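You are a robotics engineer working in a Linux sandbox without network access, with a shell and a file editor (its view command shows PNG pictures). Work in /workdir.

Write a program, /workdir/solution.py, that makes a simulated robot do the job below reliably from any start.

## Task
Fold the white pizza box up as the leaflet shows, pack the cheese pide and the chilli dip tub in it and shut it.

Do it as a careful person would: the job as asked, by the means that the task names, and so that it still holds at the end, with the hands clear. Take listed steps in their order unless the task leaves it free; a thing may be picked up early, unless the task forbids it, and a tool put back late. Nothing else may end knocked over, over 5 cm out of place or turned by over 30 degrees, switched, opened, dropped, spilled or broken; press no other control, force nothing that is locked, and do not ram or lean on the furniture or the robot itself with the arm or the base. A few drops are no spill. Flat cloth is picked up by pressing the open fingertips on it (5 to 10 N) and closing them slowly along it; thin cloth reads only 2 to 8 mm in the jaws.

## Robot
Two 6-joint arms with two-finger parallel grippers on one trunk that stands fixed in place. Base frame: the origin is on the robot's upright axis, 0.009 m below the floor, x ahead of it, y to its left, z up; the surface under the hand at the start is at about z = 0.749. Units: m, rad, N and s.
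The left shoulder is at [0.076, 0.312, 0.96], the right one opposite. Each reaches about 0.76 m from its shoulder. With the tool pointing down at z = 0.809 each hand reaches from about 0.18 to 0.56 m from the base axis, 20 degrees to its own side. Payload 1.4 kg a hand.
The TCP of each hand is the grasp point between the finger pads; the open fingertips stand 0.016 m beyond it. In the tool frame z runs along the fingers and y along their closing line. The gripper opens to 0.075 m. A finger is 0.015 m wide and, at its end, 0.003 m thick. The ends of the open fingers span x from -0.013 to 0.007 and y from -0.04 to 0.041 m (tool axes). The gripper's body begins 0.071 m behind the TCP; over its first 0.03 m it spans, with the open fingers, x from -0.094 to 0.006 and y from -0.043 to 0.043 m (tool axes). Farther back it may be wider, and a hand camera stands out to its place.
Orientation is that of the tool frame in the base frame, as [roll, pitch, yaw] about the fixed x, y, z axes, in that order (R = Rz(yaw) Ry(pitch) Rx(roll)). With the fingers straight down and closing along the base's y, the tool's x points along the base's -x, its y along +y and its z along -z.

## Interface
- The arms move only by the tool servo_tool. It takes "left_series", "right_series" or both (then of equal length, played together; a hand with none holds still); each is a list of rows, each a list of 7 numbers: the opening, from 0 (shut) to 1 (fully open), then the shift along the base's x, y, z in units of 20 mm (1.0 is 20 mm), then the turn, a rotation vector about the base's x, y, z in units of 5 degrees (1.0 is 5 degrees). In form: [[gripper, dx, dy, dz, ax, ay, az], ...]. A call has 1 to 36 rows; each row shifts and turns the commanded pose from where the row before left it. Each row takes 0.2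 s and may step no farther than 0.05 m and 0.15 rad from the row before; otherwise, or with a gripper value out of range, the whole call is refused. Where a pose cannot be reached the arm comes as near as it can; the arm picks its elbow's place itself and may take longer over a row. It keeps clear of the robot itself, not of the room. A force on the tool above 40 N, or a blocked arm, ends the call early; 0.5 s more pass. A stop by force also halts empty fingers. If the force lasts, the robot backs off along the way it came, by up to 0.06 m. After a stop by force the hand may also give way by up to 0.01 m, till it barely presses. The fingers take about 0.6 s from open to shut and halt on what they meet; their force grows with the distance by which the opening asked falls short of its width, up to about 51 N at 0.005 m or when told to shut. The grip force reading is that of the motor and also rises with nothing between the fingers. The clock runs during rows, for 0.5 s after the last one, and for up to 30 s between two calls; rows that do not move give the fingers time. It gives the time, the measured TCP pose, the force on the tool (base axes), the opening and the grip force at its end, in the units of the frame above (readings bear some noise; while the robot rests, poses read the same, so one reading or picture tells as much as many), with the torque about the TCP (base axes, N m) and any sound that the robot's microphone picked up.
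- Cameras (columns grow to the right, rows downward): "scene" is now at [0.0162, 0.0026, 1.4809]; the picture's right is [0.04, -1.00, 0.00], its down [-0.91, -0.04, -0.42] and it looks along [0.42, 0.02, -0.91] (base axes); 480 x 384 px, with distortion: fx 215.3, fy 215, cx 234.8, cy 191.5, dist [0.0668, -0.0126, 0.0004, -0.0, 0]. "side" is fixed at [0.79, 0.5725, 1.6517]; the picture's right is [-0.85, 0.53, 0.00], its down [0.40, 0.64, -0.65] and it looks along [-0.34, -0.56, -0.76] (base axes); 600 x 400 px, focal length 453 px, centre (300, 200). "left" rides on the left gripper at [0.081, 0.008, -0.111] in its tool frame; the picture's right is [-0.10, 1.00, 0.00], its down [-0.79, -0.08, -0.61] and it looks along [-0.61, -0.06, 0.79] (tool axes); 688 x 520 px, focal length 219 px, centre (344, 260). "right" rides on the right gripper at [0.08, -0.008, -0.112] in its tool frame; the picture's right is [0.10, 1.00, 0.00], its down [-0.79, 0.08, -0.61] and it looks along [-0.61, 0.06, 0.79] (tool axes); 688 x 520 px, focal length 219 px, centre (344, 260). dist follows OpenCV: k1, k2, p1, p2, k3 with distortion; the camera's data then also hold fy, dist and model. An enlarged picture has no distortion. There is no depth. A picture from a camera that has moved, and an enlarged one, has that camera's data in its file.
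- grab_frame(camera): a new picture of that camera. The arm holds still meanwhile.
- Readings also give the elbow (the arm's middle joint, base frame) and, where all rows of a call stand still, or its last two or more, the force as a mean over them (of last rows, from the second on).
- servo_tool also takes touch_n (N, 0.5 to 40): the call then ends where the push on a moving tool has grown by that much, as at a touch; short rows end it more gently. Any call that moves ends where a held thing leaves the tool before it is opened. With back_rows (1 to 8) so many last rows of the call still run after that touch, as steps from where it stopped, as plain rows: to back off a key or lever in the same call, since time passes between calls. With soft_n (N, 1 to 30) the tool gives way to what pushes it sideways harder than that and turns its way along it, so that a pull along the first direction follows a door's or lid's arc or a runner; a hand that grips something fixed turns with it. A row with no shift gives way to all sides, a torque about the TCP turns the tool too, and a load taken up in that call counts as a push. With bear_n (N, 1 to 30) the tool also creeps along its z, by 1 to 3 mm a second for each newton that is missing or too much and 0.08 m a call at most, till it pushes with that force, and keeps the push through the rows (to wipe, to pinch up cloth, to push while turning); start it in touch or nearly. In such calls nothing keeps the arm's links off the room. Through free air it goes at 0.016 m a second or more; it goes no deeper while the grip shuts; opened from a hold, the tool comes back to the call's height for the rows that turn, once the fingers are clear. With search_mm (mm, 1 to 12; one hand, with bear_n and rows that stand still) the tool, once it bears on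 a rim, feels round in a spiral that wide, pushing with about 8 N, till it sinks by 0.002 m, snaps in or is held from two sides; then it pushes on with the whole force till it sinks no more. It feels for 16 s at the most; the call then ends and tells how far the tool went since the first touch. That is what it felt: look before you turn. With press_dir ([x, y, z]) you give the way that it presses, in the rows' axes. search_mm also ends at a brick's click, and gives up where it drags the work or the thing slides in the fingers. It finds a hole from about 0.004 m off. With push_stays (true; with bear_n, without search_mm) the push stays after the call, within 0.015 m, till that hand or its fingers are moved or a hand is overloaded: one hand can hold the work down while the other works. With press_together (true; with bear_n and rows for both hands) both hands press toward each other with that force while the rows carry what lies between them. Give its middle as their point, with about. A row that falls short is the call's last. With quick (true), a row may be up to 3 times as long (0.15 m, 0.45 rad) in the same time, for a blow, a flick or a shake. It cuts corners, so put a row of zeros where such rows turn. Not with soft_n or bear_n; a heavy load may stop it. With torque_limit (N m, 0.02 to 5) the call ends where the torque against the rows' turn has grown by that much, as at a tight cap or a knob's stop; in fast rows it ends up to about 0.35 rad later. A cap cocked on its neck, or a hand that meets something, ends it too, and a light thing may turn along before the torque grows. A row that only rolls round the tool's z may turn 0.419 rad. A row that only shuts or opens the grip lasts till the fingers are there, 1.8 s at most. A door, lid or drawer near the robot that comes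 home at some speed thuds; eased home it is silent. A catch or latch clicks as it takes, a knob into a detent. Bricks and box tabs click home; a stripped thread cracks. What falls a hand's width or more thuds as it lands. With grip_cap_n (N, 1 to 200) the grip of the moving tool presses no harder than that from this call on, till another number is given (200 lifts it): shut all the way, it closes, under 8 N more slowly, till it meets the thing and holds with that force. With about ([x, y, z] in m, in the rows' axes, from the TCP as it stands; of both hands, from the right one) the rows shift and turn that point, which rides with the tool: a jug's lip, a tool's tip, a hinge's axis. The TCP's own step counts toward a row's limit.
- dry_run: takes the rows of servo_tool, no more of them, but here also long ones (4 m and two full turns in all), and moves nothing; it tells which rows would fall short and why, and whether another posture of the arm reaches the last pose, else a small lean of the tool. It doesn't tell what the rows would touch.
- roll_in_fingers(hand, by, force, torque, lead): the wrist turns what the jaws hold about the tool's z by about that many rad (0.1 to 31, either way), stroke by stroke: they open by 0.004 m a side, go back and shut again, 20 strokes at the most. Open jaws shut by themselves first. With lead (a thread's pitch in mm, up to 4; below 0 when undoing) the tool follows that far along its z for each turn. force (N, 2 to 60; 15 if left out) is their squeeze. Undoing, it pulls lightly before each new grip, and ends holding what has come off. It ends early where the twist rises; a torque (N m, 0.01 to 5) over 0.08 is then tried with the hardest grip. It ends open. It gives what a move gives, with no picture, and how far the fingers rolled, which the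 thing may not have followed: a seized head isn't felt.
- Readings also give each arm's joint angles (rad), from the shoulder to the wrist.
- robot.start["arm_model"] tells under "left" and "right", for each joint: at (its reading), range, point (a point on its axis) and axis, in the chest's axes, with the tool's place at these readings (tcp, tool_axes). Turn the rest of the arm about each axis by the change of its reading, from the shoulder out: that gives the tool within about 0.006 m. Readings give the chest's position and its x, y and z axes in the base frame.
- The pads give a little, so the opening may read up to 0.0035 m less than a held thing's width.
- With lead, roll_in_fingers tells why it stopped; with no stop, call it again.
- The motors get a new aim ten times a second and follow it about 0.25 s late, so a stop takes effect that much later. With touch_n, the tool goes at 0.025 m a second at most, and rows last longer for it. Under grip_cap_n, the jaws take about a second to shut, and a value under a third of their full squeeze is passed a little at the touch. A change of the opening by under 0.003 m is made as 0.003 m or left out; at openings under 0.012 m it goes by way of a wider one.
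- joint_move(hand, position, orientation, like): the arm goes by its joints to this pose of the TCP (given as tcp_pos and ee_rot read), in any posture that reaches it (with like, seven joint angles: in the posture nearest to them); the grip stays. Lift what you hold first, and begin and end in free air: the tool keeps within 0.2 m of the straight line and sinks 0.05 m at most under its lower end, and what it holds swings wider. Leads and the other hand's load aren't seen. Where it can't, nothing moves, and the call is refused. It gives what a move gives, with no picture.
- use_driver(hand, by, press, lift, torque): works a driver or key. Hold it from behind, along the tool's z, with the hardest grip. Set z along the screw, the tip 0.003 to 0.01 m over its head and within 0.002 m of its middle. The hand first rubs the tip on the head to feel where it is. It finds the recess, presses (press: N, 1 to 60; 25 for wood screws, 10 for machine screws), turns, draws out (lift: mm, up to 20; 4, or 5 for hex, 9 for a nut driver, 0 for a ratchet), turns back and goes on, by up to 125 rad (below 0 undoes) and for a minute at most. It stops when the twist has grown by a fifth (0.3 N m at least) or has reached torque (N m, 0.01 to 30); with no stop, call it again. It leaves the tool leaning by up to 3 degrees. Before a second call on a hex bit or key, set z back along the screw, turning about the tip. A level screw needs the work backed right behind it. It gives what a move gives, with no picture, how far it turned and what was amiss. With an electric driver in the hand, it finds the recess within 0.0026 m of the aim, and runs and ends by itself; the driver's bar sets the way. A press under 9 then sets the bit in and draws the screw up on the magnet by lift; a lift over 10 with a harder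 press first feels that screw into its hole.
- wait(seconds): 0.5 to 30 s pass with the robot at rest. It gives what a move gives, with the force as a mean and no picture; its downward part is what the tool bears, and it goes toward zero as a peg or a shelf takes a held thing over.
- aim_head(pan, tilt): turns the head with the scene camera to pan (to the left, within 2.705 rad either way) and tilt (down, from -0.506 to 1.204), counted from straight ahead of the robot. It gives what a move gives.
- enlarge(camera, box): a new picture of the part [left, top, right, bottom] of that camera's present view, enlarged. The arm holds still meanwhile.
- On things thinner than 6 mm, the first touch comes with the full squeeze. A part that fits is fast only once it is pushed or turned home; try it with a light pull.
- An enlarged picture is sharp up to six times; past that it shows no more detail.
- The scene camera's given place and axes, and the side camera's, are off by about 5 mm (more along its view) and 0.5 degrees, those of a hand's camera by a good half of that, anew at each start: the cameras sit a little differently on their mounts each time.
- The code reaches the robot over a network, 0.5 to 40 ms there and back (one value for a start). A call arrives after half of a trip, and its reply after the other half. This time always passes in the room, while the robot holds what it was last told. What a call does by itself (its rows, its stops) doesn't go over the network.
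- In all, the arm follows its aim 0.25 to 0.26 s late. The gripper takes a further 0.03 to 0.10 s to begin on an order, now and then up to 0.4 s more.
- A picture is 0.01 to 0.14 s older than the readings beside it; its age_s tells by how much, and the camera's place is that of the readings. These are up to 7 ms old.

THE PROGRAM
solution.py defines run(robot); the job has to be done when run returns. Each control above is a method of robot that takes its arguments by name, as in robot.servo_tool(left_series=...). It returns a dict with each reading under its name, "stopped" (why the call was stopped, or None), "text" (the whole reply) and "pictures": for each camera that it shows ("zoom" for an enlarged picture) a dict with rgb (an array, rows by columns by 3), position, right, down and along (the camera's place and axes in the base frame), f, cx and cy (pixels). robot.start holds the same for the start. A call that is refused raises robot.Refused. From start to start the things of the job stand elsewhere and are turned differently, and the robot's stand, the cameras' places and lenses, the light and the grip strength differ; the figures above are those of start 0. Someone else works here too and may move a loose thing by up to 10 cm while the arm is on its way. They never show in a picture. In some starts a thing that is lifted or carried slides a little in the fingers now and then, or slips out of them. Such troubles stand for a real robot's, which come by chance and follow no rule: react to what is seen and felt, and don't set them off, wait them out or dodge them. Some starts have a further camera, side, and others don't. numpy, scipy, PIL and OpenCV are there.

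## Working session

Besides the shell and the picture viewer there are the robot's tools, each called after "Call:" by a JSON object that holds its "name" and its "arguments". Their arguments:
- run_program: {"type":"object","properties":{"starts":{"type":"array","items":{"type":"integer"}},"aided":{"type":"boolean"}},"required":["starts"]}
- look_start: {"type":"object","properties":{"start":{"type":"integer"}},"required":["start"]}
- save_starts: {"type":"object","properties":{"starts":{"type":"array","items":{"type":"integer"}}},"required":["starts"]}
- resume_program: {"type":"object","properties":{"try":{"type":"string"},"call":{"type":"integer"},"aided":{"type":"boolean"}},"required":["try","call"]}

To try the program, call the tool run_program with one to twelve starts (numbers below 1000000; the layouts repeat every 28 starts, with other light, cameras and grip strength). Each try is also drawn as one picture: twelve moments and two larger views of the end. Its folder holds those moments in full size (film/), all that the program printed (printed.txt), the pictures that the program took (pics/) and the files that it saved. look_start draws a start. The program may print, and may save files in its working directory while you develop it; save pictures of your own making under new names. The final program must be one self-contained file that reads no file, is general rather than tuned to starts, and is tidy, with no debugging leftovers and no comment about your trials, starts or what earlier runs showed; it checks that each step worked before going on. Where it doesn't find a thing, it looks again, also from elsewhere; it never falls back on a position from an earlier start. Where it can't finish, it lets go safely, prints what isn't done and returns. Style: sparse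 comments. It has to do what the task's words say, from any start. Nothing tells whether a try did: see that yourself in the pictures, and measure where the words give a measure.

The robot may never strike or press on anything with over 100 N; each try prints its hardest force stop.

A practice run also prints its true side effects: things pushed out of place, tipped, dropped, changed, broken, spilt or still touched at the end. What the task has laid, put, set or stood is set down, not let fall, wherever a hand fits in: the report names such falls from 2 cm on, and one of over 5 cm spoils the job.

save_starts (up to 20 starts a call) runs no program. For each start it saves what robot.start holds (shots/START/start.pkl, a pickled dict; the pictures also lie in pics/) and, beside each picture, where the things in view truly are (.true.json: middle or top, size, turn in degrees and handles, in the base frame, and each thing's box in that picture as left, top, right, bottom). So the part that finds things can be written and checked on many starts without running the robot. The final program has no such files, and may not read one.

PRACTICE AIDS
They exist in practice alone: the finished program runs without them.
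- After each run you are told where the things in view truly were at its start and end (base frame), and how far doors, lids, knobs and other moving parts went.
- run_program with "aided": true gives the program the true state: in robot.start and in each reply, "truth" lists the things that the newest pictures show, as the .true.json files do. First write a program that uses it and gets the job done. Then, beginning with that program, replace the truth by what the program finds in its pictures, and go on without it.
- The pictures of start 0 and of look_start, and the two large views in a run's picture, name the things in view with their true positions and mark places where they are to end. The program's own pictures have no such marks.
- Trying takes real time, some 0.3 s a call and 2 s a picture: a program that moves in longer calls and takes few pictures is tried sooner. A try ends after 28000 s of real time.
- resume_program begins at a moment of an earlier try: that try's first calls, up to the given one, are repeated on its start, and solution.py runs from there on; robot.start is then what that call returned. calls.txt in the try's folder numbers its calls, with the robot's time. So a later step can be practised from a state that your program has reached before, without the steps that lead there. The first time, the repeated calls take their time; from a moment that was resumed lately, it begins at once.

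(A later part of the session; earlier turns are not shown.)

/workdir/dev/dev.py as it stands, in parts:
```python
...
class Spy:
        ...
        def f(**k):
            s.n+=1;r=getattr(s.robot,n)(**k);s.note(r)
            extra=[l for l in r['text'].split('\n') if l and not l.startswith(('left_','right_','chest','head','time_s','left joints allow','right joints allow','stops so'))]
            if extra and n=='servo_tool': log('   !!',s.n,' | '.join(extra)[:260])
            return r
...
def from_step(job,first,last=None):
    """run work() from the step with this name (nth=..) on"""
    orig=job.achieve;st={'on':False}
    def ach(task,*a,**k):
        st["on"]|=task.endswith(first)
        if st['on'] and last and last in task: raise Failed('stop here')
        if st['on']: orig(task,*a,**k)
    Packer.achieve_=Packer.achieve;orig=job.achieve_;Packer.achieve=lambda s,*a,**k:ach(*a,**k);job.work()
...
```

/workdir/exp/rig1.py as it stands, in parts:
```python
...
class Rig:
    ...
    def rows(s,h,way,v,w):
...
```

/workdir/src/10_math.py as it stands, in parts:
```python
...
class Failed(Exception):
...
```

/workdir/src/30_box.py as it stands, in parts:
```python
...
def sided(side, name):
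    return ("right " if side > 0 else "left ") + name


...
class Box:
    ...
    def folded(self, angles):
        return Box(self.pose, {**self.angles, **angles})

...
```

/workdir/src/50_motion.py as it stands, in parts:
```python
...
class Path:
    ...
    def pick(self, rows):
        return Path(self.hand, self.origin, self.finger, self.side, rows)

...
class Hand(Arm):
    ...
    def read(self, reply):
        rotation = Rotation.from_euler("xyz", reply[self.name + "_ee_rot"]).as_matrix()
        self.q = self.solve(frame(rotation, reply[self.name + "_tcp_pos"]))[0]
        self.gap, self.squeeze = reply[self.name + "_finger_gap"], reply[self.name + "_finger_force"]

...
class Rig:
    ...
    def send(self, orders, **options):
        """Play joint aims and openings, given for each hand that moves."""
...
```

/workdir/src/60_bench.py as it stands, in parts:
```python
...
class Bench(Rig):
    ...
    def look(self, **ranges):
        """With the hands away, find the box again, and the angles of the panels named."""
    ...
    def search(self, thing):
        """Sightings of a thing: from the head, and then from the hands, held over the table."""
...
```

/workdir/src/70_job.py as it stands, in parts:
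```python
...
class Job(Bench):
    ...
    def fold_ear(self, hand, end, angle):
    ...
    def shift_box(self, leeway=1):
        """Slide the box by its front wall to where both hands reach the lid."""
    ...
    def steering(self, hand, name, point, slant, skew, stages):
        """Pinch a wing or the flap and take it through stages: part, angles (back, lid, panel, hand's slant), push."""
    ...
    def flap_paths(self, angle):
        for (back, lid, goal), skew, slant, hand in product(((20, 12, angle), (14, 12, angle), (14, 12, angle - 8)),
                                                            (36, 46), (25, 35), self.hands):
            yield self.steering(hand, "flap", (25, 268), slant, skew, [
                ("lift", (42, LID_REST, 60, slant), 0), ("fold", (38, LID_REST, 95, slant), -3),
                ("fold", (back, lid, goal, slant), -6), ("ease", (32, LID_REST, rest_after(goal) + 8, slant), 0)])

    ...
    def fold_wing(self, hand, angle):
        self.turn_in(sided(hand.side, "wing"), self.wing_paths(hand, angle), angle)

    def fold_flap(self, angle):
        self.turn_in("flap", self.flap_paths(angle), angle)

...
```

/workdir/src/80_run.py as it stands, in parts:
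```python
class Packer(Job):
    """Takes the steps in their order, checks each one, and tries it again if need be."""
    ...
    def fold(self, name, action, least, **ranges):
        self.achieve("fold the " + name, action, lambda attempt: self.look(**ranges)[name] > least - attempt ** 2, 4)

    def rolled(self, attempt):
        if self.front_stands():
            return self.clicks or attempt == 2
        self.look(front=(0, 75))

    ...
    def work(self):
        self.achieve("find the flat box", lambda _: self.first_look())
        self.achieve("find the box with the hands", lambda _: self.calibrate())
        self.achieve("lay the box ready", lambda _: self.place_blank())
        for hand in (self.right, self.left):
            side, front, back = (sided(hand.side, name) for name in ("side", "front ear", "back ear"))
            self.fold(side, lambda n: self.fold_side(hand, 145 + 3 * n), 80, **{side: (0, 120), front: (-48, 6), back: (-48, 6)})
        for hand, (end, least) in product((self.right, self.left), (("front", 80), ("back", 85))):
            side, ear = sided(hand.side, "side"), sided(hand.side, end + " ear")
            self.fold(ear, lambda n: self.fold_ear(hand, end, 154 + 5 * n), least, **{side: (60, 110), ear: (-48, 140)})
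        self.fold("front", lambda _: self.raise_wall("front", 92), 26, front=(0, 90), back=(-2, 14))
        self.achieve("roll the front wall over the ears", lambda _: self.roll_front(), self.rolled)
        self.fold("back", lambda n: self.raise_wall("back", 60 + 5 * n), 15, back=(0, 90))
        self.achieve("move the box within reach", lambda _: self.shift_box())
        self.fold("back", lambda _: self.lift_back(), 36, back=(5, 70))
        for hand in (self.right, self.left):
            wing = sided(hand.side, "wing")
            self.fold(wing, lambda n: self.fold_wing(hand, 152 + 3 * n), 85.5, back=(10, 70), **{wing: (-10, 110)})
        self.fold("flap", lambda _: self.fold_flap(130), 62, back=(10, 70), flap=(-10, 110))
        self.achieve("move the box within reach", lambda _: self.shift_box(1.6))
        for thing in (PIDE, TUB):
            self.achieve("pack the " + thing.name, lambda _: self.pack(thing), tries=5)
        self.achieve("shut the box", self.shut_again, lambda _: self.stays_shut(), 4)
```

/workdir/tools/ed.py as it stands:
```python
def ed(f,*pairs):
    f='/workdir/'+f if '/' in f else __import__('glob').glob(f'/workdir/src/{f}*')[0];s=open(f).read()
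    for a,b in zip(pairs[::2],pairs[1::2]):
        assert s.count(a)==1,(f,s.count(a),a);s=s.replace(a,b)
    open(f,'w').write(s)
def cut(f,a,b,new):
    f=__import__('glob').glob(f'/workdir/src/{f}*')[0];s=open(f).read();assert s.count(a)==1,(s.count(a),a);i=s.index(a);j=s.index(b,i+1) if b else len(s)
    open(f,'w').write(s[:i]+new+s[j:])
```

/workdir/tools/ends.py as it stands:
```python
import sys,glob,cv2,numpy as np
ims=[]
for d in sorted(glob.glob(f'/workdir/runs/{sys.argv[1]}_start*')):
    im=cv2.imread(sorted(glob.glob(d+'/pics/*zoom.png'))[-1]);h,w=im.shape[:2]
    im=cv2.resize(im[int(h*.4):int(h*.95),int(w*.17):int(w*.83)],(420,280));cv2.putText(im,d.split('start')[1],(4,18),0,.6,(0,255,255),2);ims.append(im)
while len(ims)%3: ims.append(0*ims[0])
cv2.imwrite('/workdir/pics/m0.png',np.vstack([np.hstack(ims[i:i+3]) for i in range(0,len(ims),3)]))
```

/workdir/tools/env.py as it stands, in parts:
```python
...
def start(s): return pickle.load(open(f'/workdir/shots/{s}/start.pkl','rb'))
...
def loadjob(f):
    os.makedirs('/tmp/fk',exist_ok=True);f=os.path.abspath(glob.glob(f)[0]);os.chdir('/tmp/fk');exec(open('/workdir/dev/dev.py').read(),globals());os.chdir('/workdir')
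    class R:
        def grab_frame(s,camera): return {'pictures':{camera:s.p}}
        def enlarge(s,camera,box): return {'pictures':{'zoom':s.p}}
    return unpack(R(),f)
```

Call:
{"name": "resume_program", "arguments": {"try": "095_start335", "call": 378, "aided": true}}

```text
start 335: the program ran to its end; ended at 858 s after 5 calls; force stops 0; side effects: st box front is still touched; st box inner is still touched; picture: runs/097_start335/film.png
truly, at the start (base frame, m): white pizza box middle [0.429, 0.151, 0.737], turned -81.0 degrees; cheese pide middle [0.439, 0.485, 0.753], turned 140.0 degrees; white pizza box inside top [0.431, 0.152, 0.739], turned -81.0 degrees; chilli dip tub middle [0.401, -0.09, 0.752], turned -53.0 degrees; pide board middle [0.439, 0.485, 0.739], turned 52.0 degrees; white pizza box left front ear middle [0.31, 0.277, 0.737], turned to -0.0 degrees (shut 90.0, open 0.0); white pizza box left side middle [0.405, 0.293, 0.737], turned to 0.0 degrees (shut 90.0, open 0.0); white pizza box right front ear middle [0.357, -0.007, 0.737], turned to -0.0 degrees (shut 90.0, open 0.0)
truly, at the end (base frame, m): white pizza box middle [0.397, 0.001, 0.739], turned -91.0 degrees; cheese pide middle [0.439, 0.485, 0.753], turned 140.0 degrees; white pizza box inside top [0.399, 0.001, 0.74], turned -91.0 degrees; chilli dip tub middle [0.466, -0.286, 0.752], turned -83.0 degrees; white pizza box lid flap middle [0.587, -0.002, 0.889], turned to 43.3 degrees (shut 90.0, open 0.0); white pizza box right side middle [0.395, -0.12, 0.761], turned to 90.7 degrees (shut 90.0, open 0.0); white pizza box wall top middle [0.328, 0.002, 0.783], turned to 86.3 degrees (shut 90.0, open 0.0); white pizza box inner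 wall middle [0.332, 0.002, 0.761], turned to 94.3 degrees (shut 90.0, open 0.0); white pizza box front wall middle [0.325, 0.003, 0.76], turned to 89.5 degrees (shut 90.0, open 0.0); white pizza box lid middle [0.546, -0.001, 0.819], turned to 12.7 degrees (shut 90.0, open 0.0); white pizza box right back ear middle [0.464, -0.095, 0.761], turned to 89.9 degrees (shut 90.0, open 0.0); white pizza box left lid wing middle [0.537, 0.116, 0.832], turned to 89.1 degrees (shut 90.0, open 0.0); white pizza box back wall middle [0.487, 0.0, 0.754], turned to 37.5 degrees (shut 90.0, open 0.0); white pizza box right lid wing middle [0.533, -0.119, 0.832], turned to 88.1 degrees (shut 90.0, open 0.0); white pizza box left back ear middle [0.467, 0.097, 0.763], turned to 90.0 degrees (shut 90.0, open 0.0); white pizza box left side middle [0.399, 0.123, 0.762], turned to 89.1 degrees (shut 90.0, open 0.0)
truly, parts that move: white pizza box left front ear turns from 90 (shut) to 0 (open) degrees: -0 at the start, -31 to 152.8 on the way, 89.6 at the end; white pizza box left side turns from 90 (shut) to 0 (open) degrees: 0 at the start, 0 to 147.2 on the way, 89.1 at the end; white pizza box right front ear turns from 90 (shut) to 0 (open) degrees: -0 at the start, -25.5 to 152.5 on the way, 89.6 at the end; white pizza box left back ear turns from 90 (shut) to 0 (open) degrees: 0 at the start, -30.9 to 153.8 on the way, 90 at the end; white pizza box front wall turns from 90 (shut) to 0 (open) degrees: -0 at the start, -0 to 91.3 on the way, 89.5 at the end; white pizza box wall top turns from 90 (shut) to 0 (open) degrees: -0 at the start, -0 to 97 on the way, 86.3 at the end; white pizza box inner wall turns from 90 (shut) to 0 (open) degrees: 0 at the start, 0 to 110.5 on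 the way, 94.3 at the end; white pizza box back wall turns from 90 (shut) to 0 (open) degrees: -0 at the start, -0.8 to 88.8 on the way, 37.5 at the end
time_s: 858.0
left_tcp_pos: [0.5915, 0.0328, 0.9363]
left_ee_rot: [1.716, 0.192, 1.157]
left_ft_force: [-0.6, -0.8, -0.2]
left_wrist_torque: [0.01, -0.03, 0.0]
left_finger_gap: 0.0
left_finger_force: 45.8
left_joint angles: [0.574, 0.696, 0.0, 1.932, -0.913, 1.702, -1.358]
left_elbow: [0.219, 0.1969, 1.1629]
right_tcp_pos: [0.3209, -0.0721, 0.7849]
right_ee_rot: [-3.107, 0.583, -1.602]
right_ft_force: [-0.6, -0.2, -0.9]
right_wrist_torque: [-0.03, 0.03, 0.0]
right_finger_gap: 0.0089
right_finger_force: 39.9
right_joint angles: [0.6, 0.363, 0.0, 2.306, 0.073, 1.133, -0.84]
right_elbow: [0.1541, -0.236, 1.2069]
left joints allow a turn about the tool's z of: [0.698, -3.316]
chest position: [-0.0002, 0.0, 0.96]
chest axes: [[1.0, 0.0, 0.0], [0.0, 1.0, 0.0], [0.0, 0.0, 1.0]]
head pan, tilt: [0.002, 1.1]
stopped in row 10 (left hand): the held thing left the tool; the commanded pose is now the measured one
white pizza box [0.397, 0.001, 0.739] -91.0 1 None
cheese pide [0.439, 0.485, 0.753] 140.0 0 None
white pizza box inside None -91.0 None None
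chilli dip tub [0.466, -0.286, 0.752] -83.0 0 None
white pizza box lid flap [0.587, -0.002, 0.889] None None 43.3
white pizza box right side [0.395, -0.12, 0.761] None None 90.7
white pizza box wall top [0.328, 0.002, 0.783] None None 86.3
white pizza box inner wall [0.332, 0.002, 0.761] None None 94.3
white pizza box front wall [0.325, 0.003, 0.76] None None 89.5
white pizza box lid [0.546, -0.001, 0.819] None None 12.7
white pizza box right back ear [0.464, -0.095, 0.761] None None 89.9
white pizza box left lid wing [0.537, 0.116, 0.832] None None 89.1
white pizza box back wall [0.487, 0.0, 0.754] None None 37.5
white pizza box right lid wing [0.533, -0.119, 0.832] None None 88.1
white pizza box left back ear [0.467, 0.097, 0.763] None None 90.0
white pizza box left side [0.399, 0.123, 0.762] None None 89.1
```

```bash
cd /workdir && nproc && cat > tools/mcretry.py <<'E'
exec(open('tools/env.py').read())
import re
part,parts=int(sys.argv[1]),int(sys.argv[2]);only=sys.argv[3];R=int(sys.argv[4])
rng=np.random.default_rng(part)
runs=(sorted(glob.glob('runs/096_start*'))+sorted(glob.glob('runs/08[346]_start*')))[part::parts][:R]
class Planned(Exception): pass
def stop(s,*p,**k): raise Planned(p)
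Packer.approach=stop
STEPS=[('fold the left wing',0,'flap','flap',(15,30,43,52,60),dict(back=(30,44)),lambda j:j.fold_flap(130)),
('fold the back',1,'Rwing','right wing',(10,25,45,65,83),dict(back=(36,46),lid=(17,17)),lambda j:j.fold_wing(j.right,155)),
('fold the right wing',0,'Lwing','left wing',(10,25,45,65,83),dict(back=(36,46)),lambda j:j.fold_wing(j.left,155)),
('fold the left side',0,'RFear','right front ear',(10,30,50,70,79),{},lambda j:j.fold_ear(j.right,'front',159)),
('fold the right front ear',0,'RBear','right back ear',(10,30,50,70,83),{},lambda j:j.fold_ear(j.right,'back',159)),
('fold the right back ear',0,'LFear','left front ear',(10,30,50,70,79),{},lambda j:j.fold_ear(j.left,'front',159)),
('fold the left front ear',0,'LBear','left back ear',(10,30,50,70,83),{},lambda j:j.fold_ear(j.left,'back',159)),
]
for r in runs:
    text=open(r+'/log.txt').read()
    for tag,nth,name,panel,angles,more,act in STEPS:
        if not re.search(only,name): continue
        m=re.findall(r'== CP (\d+) '+tag,text)
        if len(m)<=nth: continue
        job=loadjob(f'{r}/cp{m[nth]}_*.pkl');b0=job.box
        L=[]
        log=lambda *a:L.append(' '.join(map(str,a)))
        for a in angles:
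            L.clear()
            pose=b0.pose.copy()
            if os.environ.get('X'): pose[0,3]=float(os.environ['X'])
            job.box=Box(pose,b0.angles).folded({panel:a,**{k:rng.uniform(*v) for k,v in more.items()}})
            info=(name,a,r[5:],(job.box.centre[:2]*1000).round(),round(job.box['back']))
            try: act(job)
            except Planned: print('OK',*info,*[l.strip() for l in L],flush=True)
            except Failed as e:
                print('FAIL',*info,[f.name for f in traceback.extract_tb(e.__traceback__)[2:-1]],flush=True)
                if os.environ.get('WHY'): print('\n'.join(L))
E
time WHY=1 python3 tools/mcretry.py 0 1 flap 1; X=0.372 python3 tools/mcretry.py 0 1 flap 1
```

```text
2
OK flap 15 096_start335 [384.  -2.] 39 plan left 11 #6 plan right 8 #0
FAIL flap 30 096_start335 [384.  -2.] 34 ['fold_flap', 'turn_in']
  why 0 left reach -1.34 start [ 0.38  1.18  0.24  1.57  1.13 -1.15]
  why 5 right reach -0.42 start [-0.41  1.14  0.24  1.38  1.97  1.07]
  why 10 left reach -0.92 down [ 0.33  1.21  0.24  1.48  0.96 -1.16]
  why 15 right reach -0.07 down [-0.35  1.1   0.4   1.2   2.14  1.09]
  why 20 left reach -0.53 down [ 0.42  1.18  0.24  1.4   1.2  -1.12]
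FAIL flap 43 096_start335 [384.  -2.] 31 ['fold_flap', 'turn_in']
  why 0 left reach -1.05 start [ 0.39  1.18  0.24  1.5   1.16 -1.14]
  why 5 right reach -0.67 start [-0.4   1.17  0.24  1.41  1.99  1.08]
  why 10 left reach -0.67 down [ 0.34  1.22  0.24  1.41  0.99 -1.16]
  why 15 right reach -0.3 down [-0.34  1.2   0.24  1.31  2.17  1.1 ]
  why 20 left reach -0.78 down [ 0.41  1.2   0.24  1.43  1.18 -1.13]
OK flap 52 096_start335 [384.  -2.] 30 plan right 3 #3 plan left 8 #0
OK flap 60 096_start335 [384.  -2.] 41 plan left 37 #0 plan right 8 #0
OK flap 15 096_start335 [372.  -2.] 39 plan right 8 #5 plan left 8 #0
OK flap 30 096_start335 [372.  -2.] 34 plan right 0 #7 plan left 8 #0
FAIL flap 43 096_start335 [372.  -2.] 31 ['fold_flap', 'turn_in']
OK flap 52 096_start335 [372.  -2.] 30 plan right 18 #3 plan left 8 #0
OK flap 60 096_start335 [372.  -2.] 41 plan left 34 #0 plan right 8 #0
real	0m2.640s
user	0m2.518s
sys	0m0.135s
```

```bash
cd /workdir && python3 - <<'E'
exec(open('tools/ed.py').read())
ed('70','''        for (back, lid, goal), skew, slant, hand in product(((20, 12, angle), (14, 12, angle), (14, 12, angle - 8)),
                                                            (36, 46), (25, 35), self.hands):
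            yield self.steering(hand, "flap", (25, 268), slant, skew, [
                ("lift", (42, LID_REST, 60, slant), 0), ("fold", (38, LID_REST, 95, slant), -3),
''','''        now = max(self.box["flap"], 0)
        for (back, lid, goal), skew, slant, hand in product(((20, 12, angle), (14, 12, angle), (14, 12, angle - 8)),
                                                            (36, 46), (25, 35), self.hands):
            yield self.steering(hand, "flap", (25, 268), slant, skew + 0.6 * now, [
                ("lift", (42, LID_REST, 60 + 0.4 * now, slant), 0), ("fold", (38, LID_REST, 95, slant), -3),
''')
E
(WHY= python3 tools/mcretry.py 0 2 . 6 > /tmp/r0.txt & python3 tools/mcretry.py 1 2 . 6 > /tmp/r1.txt; wait); cat /tmp/r[01].txt | awk '{print $1,$2,$3}' | sort | uniq -c | grep FAIL; grep -h FAIL /tmp/r[01].txt | head -40; grep -h 'OK flap' /tmp/r[01].txt | awk '{print $3, $(NF-5), $(NF-4)}' | sort -n | tr '\n' ';'
```

```text
15 16 #6;15 17 #2;15 18 #3;15 19 #0;15 20 #2;15 25 #2;15 29 #4;15 33 #4;15 6 #3;15 9 #4;15 9 #4;30 10 #2;30 18 #0;30 21 #2;30 23 #2;30 24 #0;30 28 #0;30 33 #0;30 37 #0;30 8 #1;30 8 #2;30 9 #2;43 20 #0;43 24 #0;43 28 #0;43 29 #0;43 31 #0;43 33 #0;43 34 #0;43 37 #0;43 39 #0;43 44 #0;43 48 #0;52 28 #0;52 29 #0;52 31 #0;52 33 #0;52 34 #0;52 36 #0;52 37 #0;52 37 #0;52 39 #0;52 44 #0;52 48 #0;60 28 #0;60 29 #0;60 31 #0;60 33 #0;60 34 #0;60 36 #0;60 37 #0;60 37 #0;60 39 #0;60 44 #0;60 48 #0;
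```

```bash
cd /workdir && python3 - <<'E'
exec(open('tools/ed.py').read())
ed('80','''    def rolled(self, attempt):''','''    def fold_on_lid(self, name, action, least):
        def within_reach(attempt):
            if attempt:
                self.shift_box()
            action(attempt)

        self.fold(name, within_reach, least, back=(10, 70), **{name: (-10, 110)})

    def rolled(self, attempt):''',
'''            wing = sided(hand.side, "wing")
            self.fold(wing, lambda n: self.fold_wing(hand, 152 + 3 * n), 85.5, back=(10, 70), **{wing: (-10, 110)})
        self.fold("flap", lambda _: self.fold_flap(130), 62, back=(10, 70), flap=(-10, 110))
''','''            self.fold_on_lid(sided(hand.side, "wing"), lambda n: self.fold_wing(hand, 152 + 3 * n), 85.5)
        self.fold_on_lid("flap", lambda _: self.fold_flap(130), 62)
''')
E
tools/build <<'E'
FROM='096_start335/cp371'
def script(job,resumed):
    job.look(back=(10,70),flap=(-10,110))
    job.shift_box()
    from_step(job,'fold the flap')
E
```

```text
(no output)
```

Call:
{"name": "resume_program", "arguments": {"try": "095_start335", "call": 382, "aided": true}}

```text
start 335: the program ran to its end; ended at 1079 s after 90 calls; force stops 0; side effects: none; picture: runs/098_start335/film.png
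truly, at the start (base frame, m): white pizza box middle [0.429, 0.151, 0.737], turned -81.0 degrees; cheese pide middle [0.439, 0.485, 0.753], turned 140.0 degrees; white pizza box inside top [0.431, 0.152, 0.739], turned -81.0 degrees; chilli dip tub middle [0.401, -0.09, 0.752], turned -53.0 degrees; pide board middle [0.439, 0.485, 0.739], turned 52.0 degrees; white pizza box left front ear middle [0.31, 0.277, 0.737], turned to -0.0 degrees (shut 90.0, open 0.0); white pizza box left side middle [0.405, 0.293, 0.737], turned to 0.0 degrees (shut 90.0, open 0.0); white pizza box right front ear middle [0.357, -0.007, 0.737], turned to -0.0 degrees (shut 90.0, open 0.0)
truly, at the end (base frame, m): white pizza box middle [0.381, 0.005, 0.737], turned -92.0 degrees; cheese pide middle [0.376, 0.015, 0.75], turned 82.0 degrees; white pizza box inside top [0.383, 0.005, 0.739], turned -92.0 degrees; chilli dip tub middle [0.415, -0.069, 0.755], turned -84.0 degrees; pide board middle [0.439, 0.486, 0.739], turned 52.0 degrees
truly, parts that move: white pizza box left front ear turns from 90 (shut) to 0 (open) degrees: -0 at the start, -0 to 89.6 on the way, 89.6 at the end; white pizza box left side turns from 90 (shut) to 0 (open) degrees: 0 at the start, 0 to 89.7 on the way, 89.7 at the end; white pizza box right front ear turns from 90 (shut) to 0 (open) degrees: -0 at the start, -0 to -0 on the way, -0 at the end; white pizza box lid flap turns from 90 (shut) to 0 (open) degrees: 43.3 at the start, 43.3 to 114.5 on the way, 84.1 at the end; white pizza box right side turns from 90 (shut) to 0 (open) degrees: 90.7 at the start, 90.7 to 90.7 on the way, 90.7 at the end; white pizza box wall top turns from 90 (shut) to 0 (open) degrees: 86.3 at the start, 82.4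 to 86.3 on the way, 82.4 at the end; white pizza box inner wall turns from 90 (shut) to 0 (open) degrees: 94.3 at the start, 93.8 to 97.3 on the way, 96.6 at the end; white pizza box front wall turns from 90 (shut) to 0 (open) degrees: 89.5 at the start, 89.4 to 89.5 on the way, 89.4 at the end
```

```bash
cd /workdir && sed 's/  */ /g;s/?//g;s/front=.*inner=[0-9/]* //' runs/098_start335/log.txt | cut -c1-150 | head -42; tail -5 runs/098_start335/log.txt | cut -c1-150
```

```text
resume /workdir/runs/096_start335/cp371_835.pkl
 look 372 311/360 [379. -5.] -90 [-7. -3.] back=30 lid=17 flap=37 RS=89 RF=93 RB=91 RW=87 LS=89 LF=91 LB=92 LW=89
 found tub [ 454. -290.] 0 [-13. -5.] -83.0 0
 shift to [0.37 0. ] -89.99999999999999
 plan left 44 #0
 sight left 146 146 3.7
 l.down (1 -67 30) e(1 1 2) F(0 0 -1) back=34 flap=44 box+[-5 -4 0 1 0]
 l.grip (2 -69 28) e(2 -1 0) F(0 0 0) g9 inner=96 box+[3 0 0 0 0]
 l.slide (5 -73 28) e(-1 4 0) F(0 0 0) g9 box+[-5 3 1 0 0]
 l.leave (7 -76 69) e(2 1 -4) F(0 0 2) rim=84
 look 383 297/360 [377. -2.] -90 [-7. -3.] back=30/34 lid=17/12 flap=37/44 RS=89/91 RF=93 RB=91/90 RW=87/88 LS=89/89 LF=91 LB=92/90 LW=89/89
 plan right 9 #1
 plan left 8 #0
 sight left 266 268 3.6
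 r.down (31 203 140) e(6 -1 1) F(-1 1 -1) g47 l.press (80 -66 23) e(0 2 1) F(-1 0 -1) 
 l.grip (81 -67 22) e(1 1 0) F(0 0 -10) g9 box+[ 2 0 -1 0 0]
 r.grip (30 194 138) e(5 -3 0) F(-1 1 -1) g3 back=38 flap=54
 r.lift (33 156 155) e(8 -5 -4) F(-2 4 -2) g3 back=45 lid=21 flap=69
 clamp 41.6 0.0034 
 r.fold (25 212 119) e(0 3 26) F(-3 13 1) g3 back=18 lid=30 flap=113 box+[13 5 2 2 1]
 r.ease (26 184 140) e(1 0 1) F(-1 1 -1) back=36 lid=15 flap=69 box+[-2 -1 0 -1 0]
 r.leave (49 152 169) e(3 -2 -4) F(-1 0 0) 
 l.leave (84 -68 61) e(4 0 -1) F(0 0 0) back=34 flap=68 box+[-3 -1 -2 -1 -1]
 look 400 242/291 [388. 0.] -90 [-6. -4.] back=30/34 lid=17/14 flap=70/68 RS=89/91 RF=93 RB=91/90 RW=87/88 LS=89/89 LF=91 LB=92/90 LW=89/89
== CP 400 fold the flap t 945 real 90
 found tub [ 454. -290.] 0 [-13. -5.] -83.0 0
 shift to [0.37 0. ] -89.99999999999999
 plan left 44 #0
 sight left 140 141 4.1
 l.down (2 -68 32) e(2 0 4) F(0 0 -2) 
 l.grip (2 -70 29) e(2 -2 1) F(0 0 -1) g9 box+[2 0 0 0 0]
 l.slide (0 -81 29) e(0 4 1) F(0 -1 0) g9 box+[-11 -1 1 0 0]
 l.leave (5 -85 70) e(4 0 -3) F(0 0 1) 
 look 411 232/292 [378. -1.] -90 [-7. -4.] back=30/33 lid=17/14 flap=70/68 RS=89/91 RF=93 RB=91/90 RW=87/88 LS=89/89 LF=91 LB=92/90 LW=89/89
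== CP 411 move the box within reach t 968 real 106
 look 412 239/292 [376. -1.] -90 [-9. -4.] back=30/33 lid=17/14 flap=70/68 RS=89/91 RF=93 RB=91/90 RW=87/88 LS=89/89 LF=91 LB=92/90 LW=89/89
 found pide [434. 478.] 139 [-5. -7.] 140.0 0
 plan left 7 #4
 found pide [437. 478.] 139 [-2. -7.] 140.0 0
 l.down (434 481 750) e(1 2 2) F(0 0 0) 
 l.grip (433 481 748) e(0 2 0) F(0 0 0) g48 
 take 48.2 6.3
     r.press (51 -37 44) e(6 1 -1) F(-4 0 -11)  back=87 lid=96 flap=84
     r.leave (68 -43 97) e(3 -5 -8) F(-1 0 0) 
   shut? 1.0
    dark 6
== CP 461 shut the box t 1079 real 223
```

```bash
cd /workdir && tools/build <<'E'
FROM=None
def script(job,resumed):
    rng=np.random.default_rng(int(job.robot.start['pictures']['scene']['rgb'].sum()))
    old=Packer.play;hit=set()
    def play(s,*paths,**k):
        p=paths[0]
        if p.rows[0].part=='fold' and s.task not in hit:
            hit.add(s.task)
            if rng.random()<(0.5 if 'ear' in s.task else 0.7):
                n=max(1,int(len(p.rows)*rng.uniform(0.3,0.95)))
                old(s,p.pick(p.rows[:n]),**k);log('TEST SLIP',s.task,n,len(p.rows))
                s.send({p.hand:(np.array([p.hand.aim]*3),np.full(3,0.02))})
                raise Failed('test slip')
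        old(s,*paths,**k)
    Packer.play=play
    job.work()
E
```

```text
(no output)
```

Call:
{"name": "run_program", "arguments": {"starts": [3,8,13,17,22,26], "aided": true}}

```text
start 3: the program ran to its end; ended at 1255 s after 567 calls; force stops 0; side effects: none; picture: runs/099_start3/film.png
truly, at the start (base frame, m): white pizza box middle [0.435, 0.117, 0.739], turned 86.0 degrees; cheese pide middle [0.277, 0.417, 0.754], turned 29.0 degrees; white pizza box inside top [0.434, 0.117, 0.74], turned 86.0 degrees; chilli dip tub middle [0.423, -0.166, 0.753], turned 81.0 degrees; white pizza box right back ear middle [0.351, 0.266, 0.739], turned to 0.0 degrees (shut 90.0, open 0.0); white pizza box right lid wing middle [0.258, 0.262, 0.739], turned to 0.0 degrees (shut 90.0, open 0.0); white pizza box back wall middle [0.341, 0.122, 0.739], turned to -0.0 degrees (shut 90.0, open 0.0); white pizza box lid middle [0.252, 0.128, 0.739], turned to 0.0 degrees (shut 90.0, open 0.0); white pizza box right side middle [0.444, 0.261, 0.739], turned to 0.0 degrees (shut 90.0, open 0.0); white pizza box lid flap middle [0.168, 0.133, 0.739], turned to 0.0 degrees (shut 90.0, open 0.0); pide board middle [0.277, 0.417, 0.74], turned -59.0 degrees; white pizza box right front ear middle [0.541, 0.255, 0.739], turned to -0.0 degrees (shut 90.0, open 0.0); white pizza box front wall middle [0.529, 0.111, 0.739], turned to -0.0 degrees (shut 90.0, open 0.0); white pizza box left lid wing middle [0.241, -0.006, 0.739], turned to 0.0 degrees (shut 90.0, open 0.0); white pizza box left back ear middle [0.333, -0.021, 0.739], turned to 0.0 degrees (shut 90.0, open 0.0); white pizza box wall top middle [0.555, 0.109, 0.739], turned to -0.0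 degrees (shut 90.0, open 0.0)
truly, at the end (base frame, m): white pizza box middle [0.382, -0.005, 0.739], turned -90.0 degrees; cheese pide middle [0.374, 0.007, 0.751], turned -97.0 degrees; white pizza box inside top [0.383, -0.005, 0.74], turned -90.0 degrees; chilli dip tub middle [0.407, -0.074, 0.756], turned 71.0 degrees; pide board middle [0.277, 0.417, 0.74], turned -59.0 degrees
truly, parts that move: white pizza box right back ear turns from 90 (shut) to 0 (open) degrees: 0 at the start, -25.7 to 160.5 on the way, 89.4 at the end; white pizza box right lid wing turns from 90 (shut) to 0 (open) degrees: 0 at the start, 0 to 146.1 on the way, 87.6 at the end; white pizza box back wall turns from 90 (shut) to 0 (open) degrees: -0 at the start, -0.9 to 90.6 on the way, 38 at the end; white pizza box lid turns from 90 (shut) to 0 (open) degrees: 0 at the start, -1.2 to 92.7 on the way, 92.7 at the end; white pizza box right side turns from 90 (shut) to 0 (open) degrees: 0 at the start, 0 to 145.2 on the way, 89.6 at the end; white pizza box lid flap turns from 90 (shut) to 0 (open) degrees: 0 at the start, -9.6 to 124.8 on the way, 86.7 at the end; white pizza box right front ear turns from 90 (shut) to 0 (open) degrees: -0 at the start, -25.7 to 157.1 on the way, 89.6 at the end; white pizza box front wall turns from 90 (shut) to 0 (open) degrees: -0 at the start, -0 to 91.1 on the way, 89.3 at the end
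Trouble (fold the right front ear): test slip
Trouble (fold the right back ear): test slip
Trouble (fold the front): test slip
Trouble (fold the back): test slip
Trouble (fold the right wing): test slip
Trouble (fold the left wing): test slip
Trouble (fold the flap): test slip

start 8: the program ran to its end; ended at 1155 s after 522 calls; force stops 0; side effects: none; picture: runs/099_start8/film.png
truly, at the start (base frame, m): white pizza box middle [0.443, -0.097, 0.732], turned -117.0 degrees; cheese pide middle [0.519, 0.28, 0.747], turned -8.0 degrees; white pizza box inside top [0.444, -0.098, 0.733], turned -117.0 degrees; chilli dip tub middle [0.492, -0.304, 0.746], turned 118.0 degrees; white pizza box right side middle [0.377, -0.225, 0.732], turned to 0.0 degrees (shut 90.0, open 0.0); white pizza box right front ear middle [0.291, -0.181, 0.732], turned to -0.0 degrees (shut 90.0, open 0.0); white pizza box right back ear middle [0.461, -0.268, 0.732], turned to -0.0 degrees (shut 90.0, open 0.0); white pizza box front wall middle [0.359, -0.054, 0.732], turned to -0.0 degrees (shut 90.0, open 0.0); white pizza box wall top middle [0.336, -0.042, 0.732], turned to -0.0 degrees (shut 90.0, open 0.0); white pizza box right lid wing middle [0.548, -0.301, 0.732], turned to 0.0 degrees (shut 90.0, open 0.0); white pizza box back wall middle [0.527, -0.139, 0.732], turned to -0.0 degrees (shut 90.0, open 0.0); white pizza box inner wall middle [0.313, -0.031, 0.732], turned to 0.0 degrees (shut 90.0, open 0.0); white pizza box lid middle [0.606, -0.18, 0.732], turned to -0.0 degrees (shut 90.0, open 0.0); white pizza box left side middle [0.508, 0.032, 0.732], turned to 0.0 degrees (shut 90.0, open 0.0); pide board middle [0.519, 0.28, 0.733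], turned -96.0 degrees; white pizza box left front ear middle [0.422, 0.075, 0.732], turned to 0.0 degrees (shut 90.0, open 0.0)
truly, at the end (base frame, m): white pizza box middle [0.378, 0.0, 0.732], turned -92.0 degrees; cheese pide middle [0.376, 0.008, 0.744], turned -100.0 degrees; white pizza box inside top [0.379, 0.0, 0.733], turned -92.0 degrees; chilli dip tub middle [0.411, -0.071, 0.749], turned 117.0 degrees
truly, parts that move: white pizza box right side turns from 90 (shut) to 0 (open) degrees: 0 at the start, 0 to 146.6 on the way, 89.7 at the end; white pizza box right front ear turns from 90 (shut) to 0 (open) degrees: -0 at the start, -27.9 to 152.4 on the way, 89.6 at the end; white pizza box right back ear turns from 90 (shut) to 0 (open) degrees: -0 at the start, -27.9 to 153.4 on the way, 89.4 at the end; white pizza box front wall turns from 90 (shut) to 0 (open) degrees: -0 at the start, -0 to 91.4 on the way, 89.4 at the end; white pizza box wall top turns from 90 (shut) to 0 (open) degrees: -0 at the start, -0 to 94.8 on the way, 84.6 at the end; white pizza box right lid wing turns from 90 (shut) to 0 (open) degrees: 0 at the start, 0 to 147.5 on the way, 87.6 at the end; white pizza box back wall turns from 90 (shut) to 0 (open) degrees: -0 at the start, -0.9 to 90.5 on the way, 88.9 at the end; white pizza box inner wall turns from 90 (shut) to 0 (open) degrees: 0 at the start, 0 to 108.9 on the way, 94.5 at the end
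Trouble (fold the right back ear): test slip
Trouble (fold the left front ear): test slip
Trouble (fold the front): test slip
Trouble (fold the back): test slip
Trouble (fold the left wing): test slip
Trouble (fold the flap): test slip

start 13: the program ran to its end; ended at 636 s after 301 calls; force stops 0; side effects: none; picture: runs/099_start13/film.png
truly, at the start (base frame, m): white pizza box middle [0.422, 0.026, 0.735], turned -95.0 degrees; cheese pide middle [0.441, 0.345, 0.751], turned 36.0 degrees; white pizza box inside top [0.423, 0.026, 0.737], turned -95.0 degrees; chilli dip tub middle [0.448, -0.213, 0.75], turned -39.0 degrees; white pizza box right front ear middle [0.312, -0.109, 0.735], turned to -0.0 degrees (shut 90.0, open 0.0); white pizza box left front ear middle [0.338, 0.178, 0.735], turned to -0.0 degrees (shut 90.0, open 0.0); white pizza box left side middle [0.435, 0.17, 0.735], turned to 0.0 degrees (shut 90.0, open 0.0); white pizza box right side middle [0.408, -0.118, 0.735], turned to 0.0 degrees (shut 90.0, open 0.0); white pizza box front wall middle [0.328, 0.035, 0.735], turned to -0.0 degrees (shut 90.0, open 0.0); white pizza box wall top middle [0.302, 0.037, 0.735], turned to -0.0 degrees (shut 90.0, open 0.0); white pizza box inner wall middle [0.277, 0.039, 0.735], turned to -0.0 degrees (shut 90.0, open 0.0); white pizza box left back ear middle [0.528, 0.161, 0.735], turned to 0.0 degrees (shut 90.0, open 0.0); white pizza box right back ear middle [0.502, -0.126, 0.735], turned to 0.0 degrees (shut 90.0, open 0.0); pide board middle [0.441, 0.345, 0.737], turned -52.0 degrees; white pizza box back wall middle [0.515, 0.018, 0.735], turned to -0.0 degrees (shut 90.0, open 0.0); white pizza box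 left lid wing middle [0.619, 0.143, 0.735], turned to 0.0 degrees (shut 90.0, open 0.0)
truly, at the end (base frame, m): white pizza box middle [0.448, -0.008, 0.735], turned -95.0 degrees; cheese pide middle [0.441, 0.345, 0.751], turned 36.0 degrees; white pizza box inside top [0.449, -0.008, 0.737], turned -95.0 degrees; chilli dip tub middle [0.452, -0.296, 0.75], turned -39.0 degrees; pide board middle [0.441, 0.345, 0.737], turned -52.0 degrees
truly, parts that move: white pizza box right front ear turns from 90 (shut) to 0 (open) degrees: -0 at the start, -72.7 to 157.9 on the way, 92.3 at the end; white pizza box left front ear turns from 90 (shut) to 0 (open) degrees: -0 at the start, -35.8 to 152.6 on the way, 89.1 at the end; white pizza box left side turns from 90 (shut) to 0 (open) degrees: 0 at the start, 0 to 148.5 on the way, 83.8 at the end; white pizza box right side turns from 90 (shut) to 0 (open) degrees: 0 at the start, 0 to 158.8 on the way, 90 at the end; white pizza box front wall turns from 90 (shut) to 0 (open) degrees: -0 at the start, -0 to 23.6 on the way, 6 at the end; white pizza box wall top turns from 90 (shut) to 0 (open) degrees: -0 at the start, -0 to 2.8 on the way, 1 at the end; white pizza box inner wall turns from 90 (shut) to 0 (open) degrees: -0 at the start, -0 to 0.9 on the way, 0.9 at the end; white pizza box left back ear turns from 90 (shut) to 0 (open) degrees: 0 at the start, -35.7 to 150.2 on the way, 89 at the end
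Trouble (fold the left back ear): test slip
Trouble (fold the front): test slip
Trouble (fold the front): no way for the hand within reach
Trouble (fold the front): no way for the hand within reach
Trouble (fold the front): no way for the hand within reach

start 17: the program ran to its end; ended at 1163 s after 519 calls; force stops 0; side effects: none; picture: runs/099_start17/film.png
truly, at the start (base frame, m): white pizza box middle [0.427, -0.083, 0.738], turned -63.0 degrees; cheese pide middle [0.558, 0.336, 0.754], turned -56.0 degrees; white pizza box inside top [0.429, -0.082, 0.74], turned -63.0 degrees; chilli dip tub middle [0.545, -0.308, 0.753], turned 168.0 degrees; white pizza box right front ear middle [0.407, -0.255, 0.738], turned to -0.0 degrees (shut 90.0, open 0.0); pide board middle [0.558, 0.336, 0.74], turned -144.0 degrees; white pizza box inner wall middle [0.298, -0.149, 0.738], turned to 0.0 degrees (shut 90.0, open 0.0); white pizza box wall top middle [0.32, -0.138, 0.738], turned to -0.0 degrees (shut 90.0, open 0.0)
truly, at the end (base frame, m): white pizza box middle [0.383, -0.003, 0.738], turned -94.0 degrees; cheese pide middle [0.374, 0.005, 0.751], turned -103.0 degrees; white pizza box inside top [0.385, -0.003, 0.74], turned -94.0 degrees; chilli dip tub middle [0.403, -0.076, 0.756], turned -116.0 degrees
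truly, parts that move: white pizza box right front ear turns from 90 (shut) to 0 (open) degrees: -0 at the start, -31 to 158.1 on the way, 89.6 at the end; white pizza box inner wall turns from 90 (shut) to 0 (open) degrees: 0 at the start, 0 to 110.4 on the way, 92.8 at the end; white pizza box wall top turns from 90 (shut) to 0 (open) degrees: -0 at the start, -0 to 97.2 on the way, 86.3 at the end; white pizza box left side turns from 90 (shut) to 0 (open) degrees: 0 at the start, 0 to 144.1 on the way, 90.1 at the end; white pizza box left back ear turns from 90 (shut) to 0 (open) degrees: 0 at the start, -22.6 to 153.5 on the way, 89.8 at the end; white pizza box left front ear turns from 90 (shut) to 0 (open) degrees: -0 at the start, -22.7 to 158 on the way, 89.6 at the end; white pizza box back wall turns from 90 (shut) to 0 (open) degrees: -0 at the start, -0.9 to 89.5 on the way, 88.3 at the end; white pizza box left lid wing turns from 90 (shut) to 0 (open) degrees: 0 at the start, 0 to 148.1 on the way, 88.1 at the end
Trouble (fold the right front ear): test slip
Trouble (fold the left front ear): test slip
Trouble (fold the front): test slip
Trouble (fold the back): test slip
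Trouble (fold the right wing): test slip
Trouble (fold the flap): test slip

start 22: the program ran to its end; ended at 1212 s after 544 calls; force stops 0; side effects: none; picture: runs/099_start22/film.png
truly, at the start (base frame, m): white pizza box middle [0.436, -0.026, 0.741], turned -110.0 degrees; cheese pide middle [0.458, 0.376, 0.757], turned -125.0 degrees; white pizza box inside top [0.438, -0.027, 0.743], turned -110.0 degrees; chilli dip tub middle [0.398, -0.252, 0.756], turned -40.0 degrees; white pizza box left front ear middle [0.393, 0.142, 0.741], turned to -0.0 degrees (shut 90.0, open 0.0); white pizza box left side middle [0.484, 0.11, 0.741], turned to 0.0 degrees (shut 90.0, open 0.0); white pizza box wall top middle [0.323, 0.014, 0.741], turned to -0.0 degrees (shut 90.0, open 0.0); white pizza box inner wall middle [0.299, 0.022, 0.741], turned to -0.0 degrees (shut 90.0, open 0.0); white pizza box front wall middle [0.347, 0.005, 0.741], turned to -0.0 degrees (shut 90.0, open 0.0); white pizza box left back ear middle [0.573, 0.078, 0.741], turned to 0.0 degrees (shut 90.0, open 0.0); pide board middle [0.458, 0.376, 0.743], turned 147.0 degrees; white pizza box back wall middle [0.525, -0.058, 0.741], turned to -0.0 degrees (shut 90.0, open 0.0); white pizza box right front ear middle [0.297, -0.13, 0.741], turned to -0.0 degrees (shut 90.0, open 0.0); white pizza box left lid wing middle [0.656, 0.038, 0.741], turned to 0.0 degrees (shut 90.0, open 0.0); white pizza box right side middle [0.388, -0.162, 0.741], turned to 0.0 degrees (shut 90.0, open 0.0); white pizza box lid middle [0.609, -0.088, 0.741], turned to -0.0 degrees (shut 90.0, open 0.0)
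truly, at the end (base frame, m): white pizza box middle [0.381, -0.012, 0.741], turned -93.0 degrees; cheese pide middle [0.378, -0.006, 0.754], turned 80.0 degrees; white pizza box inside top [0.383, -0.012, 0.743], turned -93.0 degrees; chilli dip tub middle [0.411, -0.083, 0.759], turned -42.0 degrees; pide board middle [0.458, 0.376, 0.743], turned 147.0 degrees
truly, parts that move: white pizza box left front ear turns from 90 (shut) to 0 (open) degrees: -0 at the start, -27.9 to 158 on the way, 89.6 at the end; white pizza box left side turns from 90 (shut) to 0 (open) degrees: 0 at the start, 0 to 146.5 on the way, 89.7 at the end; white pizza box wall top turns from 90 (shut) to 0 (open) degrees: -0 at the start, -0 to 97.8 on the way, 86 at the end; white pizza box inner wall turns from 90 (shut) to 0 (open) degrees: -0 at the start, -0 to 109.6 on the way, 93.1 at the end; white pizza box front wall turns from 90 (shut) to 0 (open) degrees: -0 at the start, -0 to 91.5 on the way, 89.4 at the end; white pizza box left back ear turns from 90 (shut) to 0 (open) degrees: 0 at the start, -27.9 to 156.6 on the way, 92.1 at the end; white pizza box back wall turns from 90 (shut) to 0 (open) degrees: -0 at the start, -0.9 to 90.5 on the way, 88.1 at the end; white pizza box right front ear turns from 90 (shut) to 0 (open) degrees: -0 at the start, -59.7 to 158.7 on the way, 89.6 at the end
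Trouble (fold the right front ear): test slip
Trouble (fold the right back ear): test slip
Trouble (fold the left front ear): test slip
Trouble (fold the left back ear): test slip
Trouble (fold the front): test slip
Trouble (fold the right wing): test slip
Trouble (fold the right wing): the card is not in the right hand
Trouble (fold the flap): test slip

start 26: the program ran to its end; ended at 1204 s after 544 calls; force stops 0; side effects: none; picture: runs/099_start26/film.png
truly, at the start (base frame, m): white pizza box middle [0.44, 0.039, 0.743], turned -67.0 degrees; cheese pide middle [0.572, 0.343, 0.758], turned -163.0 degrees; white pizza box inside top [0.441, 0.04, 0.744], turned -67.0 degrees; chilli dip tub middle [0.458, -0.224, 0.757], turned 105.0 degrees; white pizza box inner wall middle [0.306, -0.018, 0.743], turned to -0.0 degrees (shut 90.0, open 0.0); white pizza box wall top middle [0.329, -0.008, 0.743], turned to -0.0 degrees (shut 90.0, open 0.0); white pizza box front wall middle [0.353, 0.002, 0.743], turned to -0.0 degrees (shut 90.0, open 0.0); white pizza box right front ear middle [0.407, -0.131, 0.743], turned to -0.0 degrees (shut 90.0, open 0.0); white pizza box right side middle [0.496, -0.093, 0.743], turned to 0.0 degrees (shut 90.0, open 0.0); white pizza box left front ear middle [0.294, 0.134, 0.743], turned to -0.0 degrees (shut 90.0, open 0.0); white pizza box back wall middle [0.526, 0.077, 0.743], turned to -0.0 degrees (shut 90.0, open 0.0); white pizza box right back ear middle [0.582, -0.056, 0.743], turned to 0.0 degrees (shut 90.0, open 0.0); white pizza box left side middle [0.383, 0.172, 0.743], turned to 0.0 degrees (shut 90.0, open 0.0); white pizza box left back ear middle [0.469, 0.209, 0.743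], turned to 0.0 degrees (shut 90.0, open 0.0); white pizza box lid middle [0.608, 0.112, 0.743], turned to -0.0 degrees (shut 90.0, open 0.0); white pizza box right lid wing middle [0.663, -0.01, 0.743], turned to 0.0 degrees (shut 90.0, open 0.0)
truly, at the end (base frame, m): white pizza box middle [0.378, 0.005, 0.743], turned -92.0 degrees; cheese pide middle [0.374, 0.009, 0.755], turned 82.0 degrees; white pizza box inside top [0.38, 0.005, 0.744], turned -92.0 degrees; chilli dip tub middle [0.409, -0.066, 0.76], turned 102.0 degrees
truly, parts that move: white pizza box inner wall turns from 90 (shut) to 0 (open) degrees: -0 at the start, -0 to 110.5 on the way, 98.3 at the end; white pizza box wall top turns from 90 (shut) to 0 (open) degrees: -0 at the start, -0 to 94 on the way, 80.7 at the end; white pizza box front wall turns from 90 (shut) to 0 (open) degrees: -0 at the start, -0 to 91.5 on the way, 89.4 at the end; white pizza box right front ear turns from 90 (shut) to 0 (open) degrees: -0 at the start, -25.2 to 157.9 on the way, 89.6 at the end; white pizza box right side turns from 90 (shut) to 0 (open) degrees: 0 at the start, 0 to 145.1 on the way, 89.9 at the end; white pizza box left front ear turns from 90 (shut) to 0 (open) degrees: -0 at the start, -25.2 to 157.9 on the way, 89.6 at the end; white pizza box back wall turns from 90 (shut) to 0 (open) degrees: -0 at the start, -0.9 to 90.1 on the way, 89.1 at the end; white pizza box right back ear turns from 90 (shut) to 0 (open) degrees: 0 at the start, -25.2 to 151.9 on the way, 89.4 at the end
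Trouble (fold the right front ear): test slip
Trouble (fold the right back ear): test slip
Trouble (fold the left front ear): test slip
Trouble (fold the front): test slip
Trouble (fold the right wing): test slip
Trouble (fold the left wing): test slip
Trouble (fold the flap): test slip
```

```bash
cd /workdir && for s in 3 8 17 22 26; do echo "-- $s"; tail -n 5 runs/099_start$s/log.txt | sed 's/  */ /g' | cut -c1-130; done; sed -n '/CP.*left back ear/,$p' runs/099_start13/log.txt | sed 's/  */ /g;s/?//g' | cut -c1-170 | head -24; python3 tools/ends.py 099
```

```text
-- 3
 r.press (52 -38 42) e(7 0 -3) F(-2 0 -9) lid=93 flap=88
 r.leave (65 -41 104) e(0 -3 -1) F(1 0 1) 
 shut? 1.0
 dark 8
== CP 567 shut the box t 1255 real 1287
-- 8
 r.press (52 -39 43) e(7 -1 -2) F(-2 0 -9) back=89 lid=94 flap=86
 r.leave (65 -42 102) e(0 -3 -3) F(1 0 2) 
 shut? 1.0
 dark 5
== CP 522 shut the box t 1155 real 1239
-- 17
 r.press (50 -34 44) e(5 4 -1) F(-2 0 -10) lid=95 flap=85
 r.leave (67 -37 100) e(2 1 -5) F(-1 0 0) 
 shut? 1.0
 dark 5
== CP 519 shut the box t 1163 real 1238
-- 22
 r.press (51 -35 45) e(6 3 0) F(-3 0 -11) back=88 lid=95 flap=85
 r.leave (66 -40 101) e(1 -2 -5) F(0 0 1) 
 shut? 1.0
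 dark 6
== CP 544 shut the box t 1212 real 1276
-- 26
 r.press (51 -36 44) e(6 2 -1) F(-2 1 -9) back=89 lid=94 flap=86 box+[-1 -2 0 0 0]
 r.leave (66 -38 104) e(1 0 -1) F(-1 0 0) 
 shut? 1.0
 dark 6
== CP 544 shut the box t 1204 real 1241
== CP 278 fold the left back ear t 600 real 600
 plan right 4 #7
 sight right 267 270 1.9
 r.down (118 18 25) e(-3 2 5) F(0 0 -2) 
 r.grip (118 18 23) e(-3 2 3) F(0 0 -1) g2 RS=90 box+[-1 3 0 0 0]
 r.fold (124 71 63) e(2 -22 -15) F(0 3 -1) g2 front=24 rim=3 box+[60 -9 36 2 27]
TEST SLIP fold the front 11 18
ERROR Failed('test slip') [('raise_wall', 1492), ('play', 1977)]
 look 291 421/445 [443. -3.] -94 [-5. 5.] front=7/6 RS=89/90 RF=95/92 RB=91/91 LS=83/84 LF=91/89 LB=88/89
AGAIN fold the front
 why 0 left reach -0.89 leave [0.31 1.45 0.24 1.83 1.36 0.17]
 why 9 right reach -0.46 leave [-0.34 1.44 0.24 1.83 1.65 -0.34]
 why 18 left reach -0.39 leave [0.32 1.42 0.24 1.72 1.39 0.2 ]
 why 27 right reach -0.06 leave [-0.36 1.28 0.5 1.6 1.6 -0.37]
 why 36 left reach -0.89 leave [0.31 1.45 0.24 1.83 1.36 0.17]
 why 45 right reach -0.46 leave [-0.34 1.44 0.24 1.83 1.65 -0.34]
ERROR Failed('no way for the hand within reach') [('raise_wall', 1488), ('best', 766)]
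 look 294 421/445 [443. -3.] -94 [-5. 5.] front=7/6 RS=89/90 RF=95/92 RB=91/91 LS=83/84 LF=91/89 LB=88/89
AGAIN fold the front
 why 0 left reach -0.89 leave [0.31 1.45 0.24 1.83 1.36 0.17]
 why 9 right reach -0.46 leave [-0.34 1.44 0.24 1.83 1.65 -0.34]
 why 18 left reach -0.39 leave [0.32 1.42 0.24 1.72 1.39 0.2 ]
 why 27 right reach -0.06 leave [-0.36 1.28 0.5 1.6 1.6 -0.37]
 why 36 left reach -0.89 leave [0.31 1.45 0.24 1.83 1.36 0.17]
```

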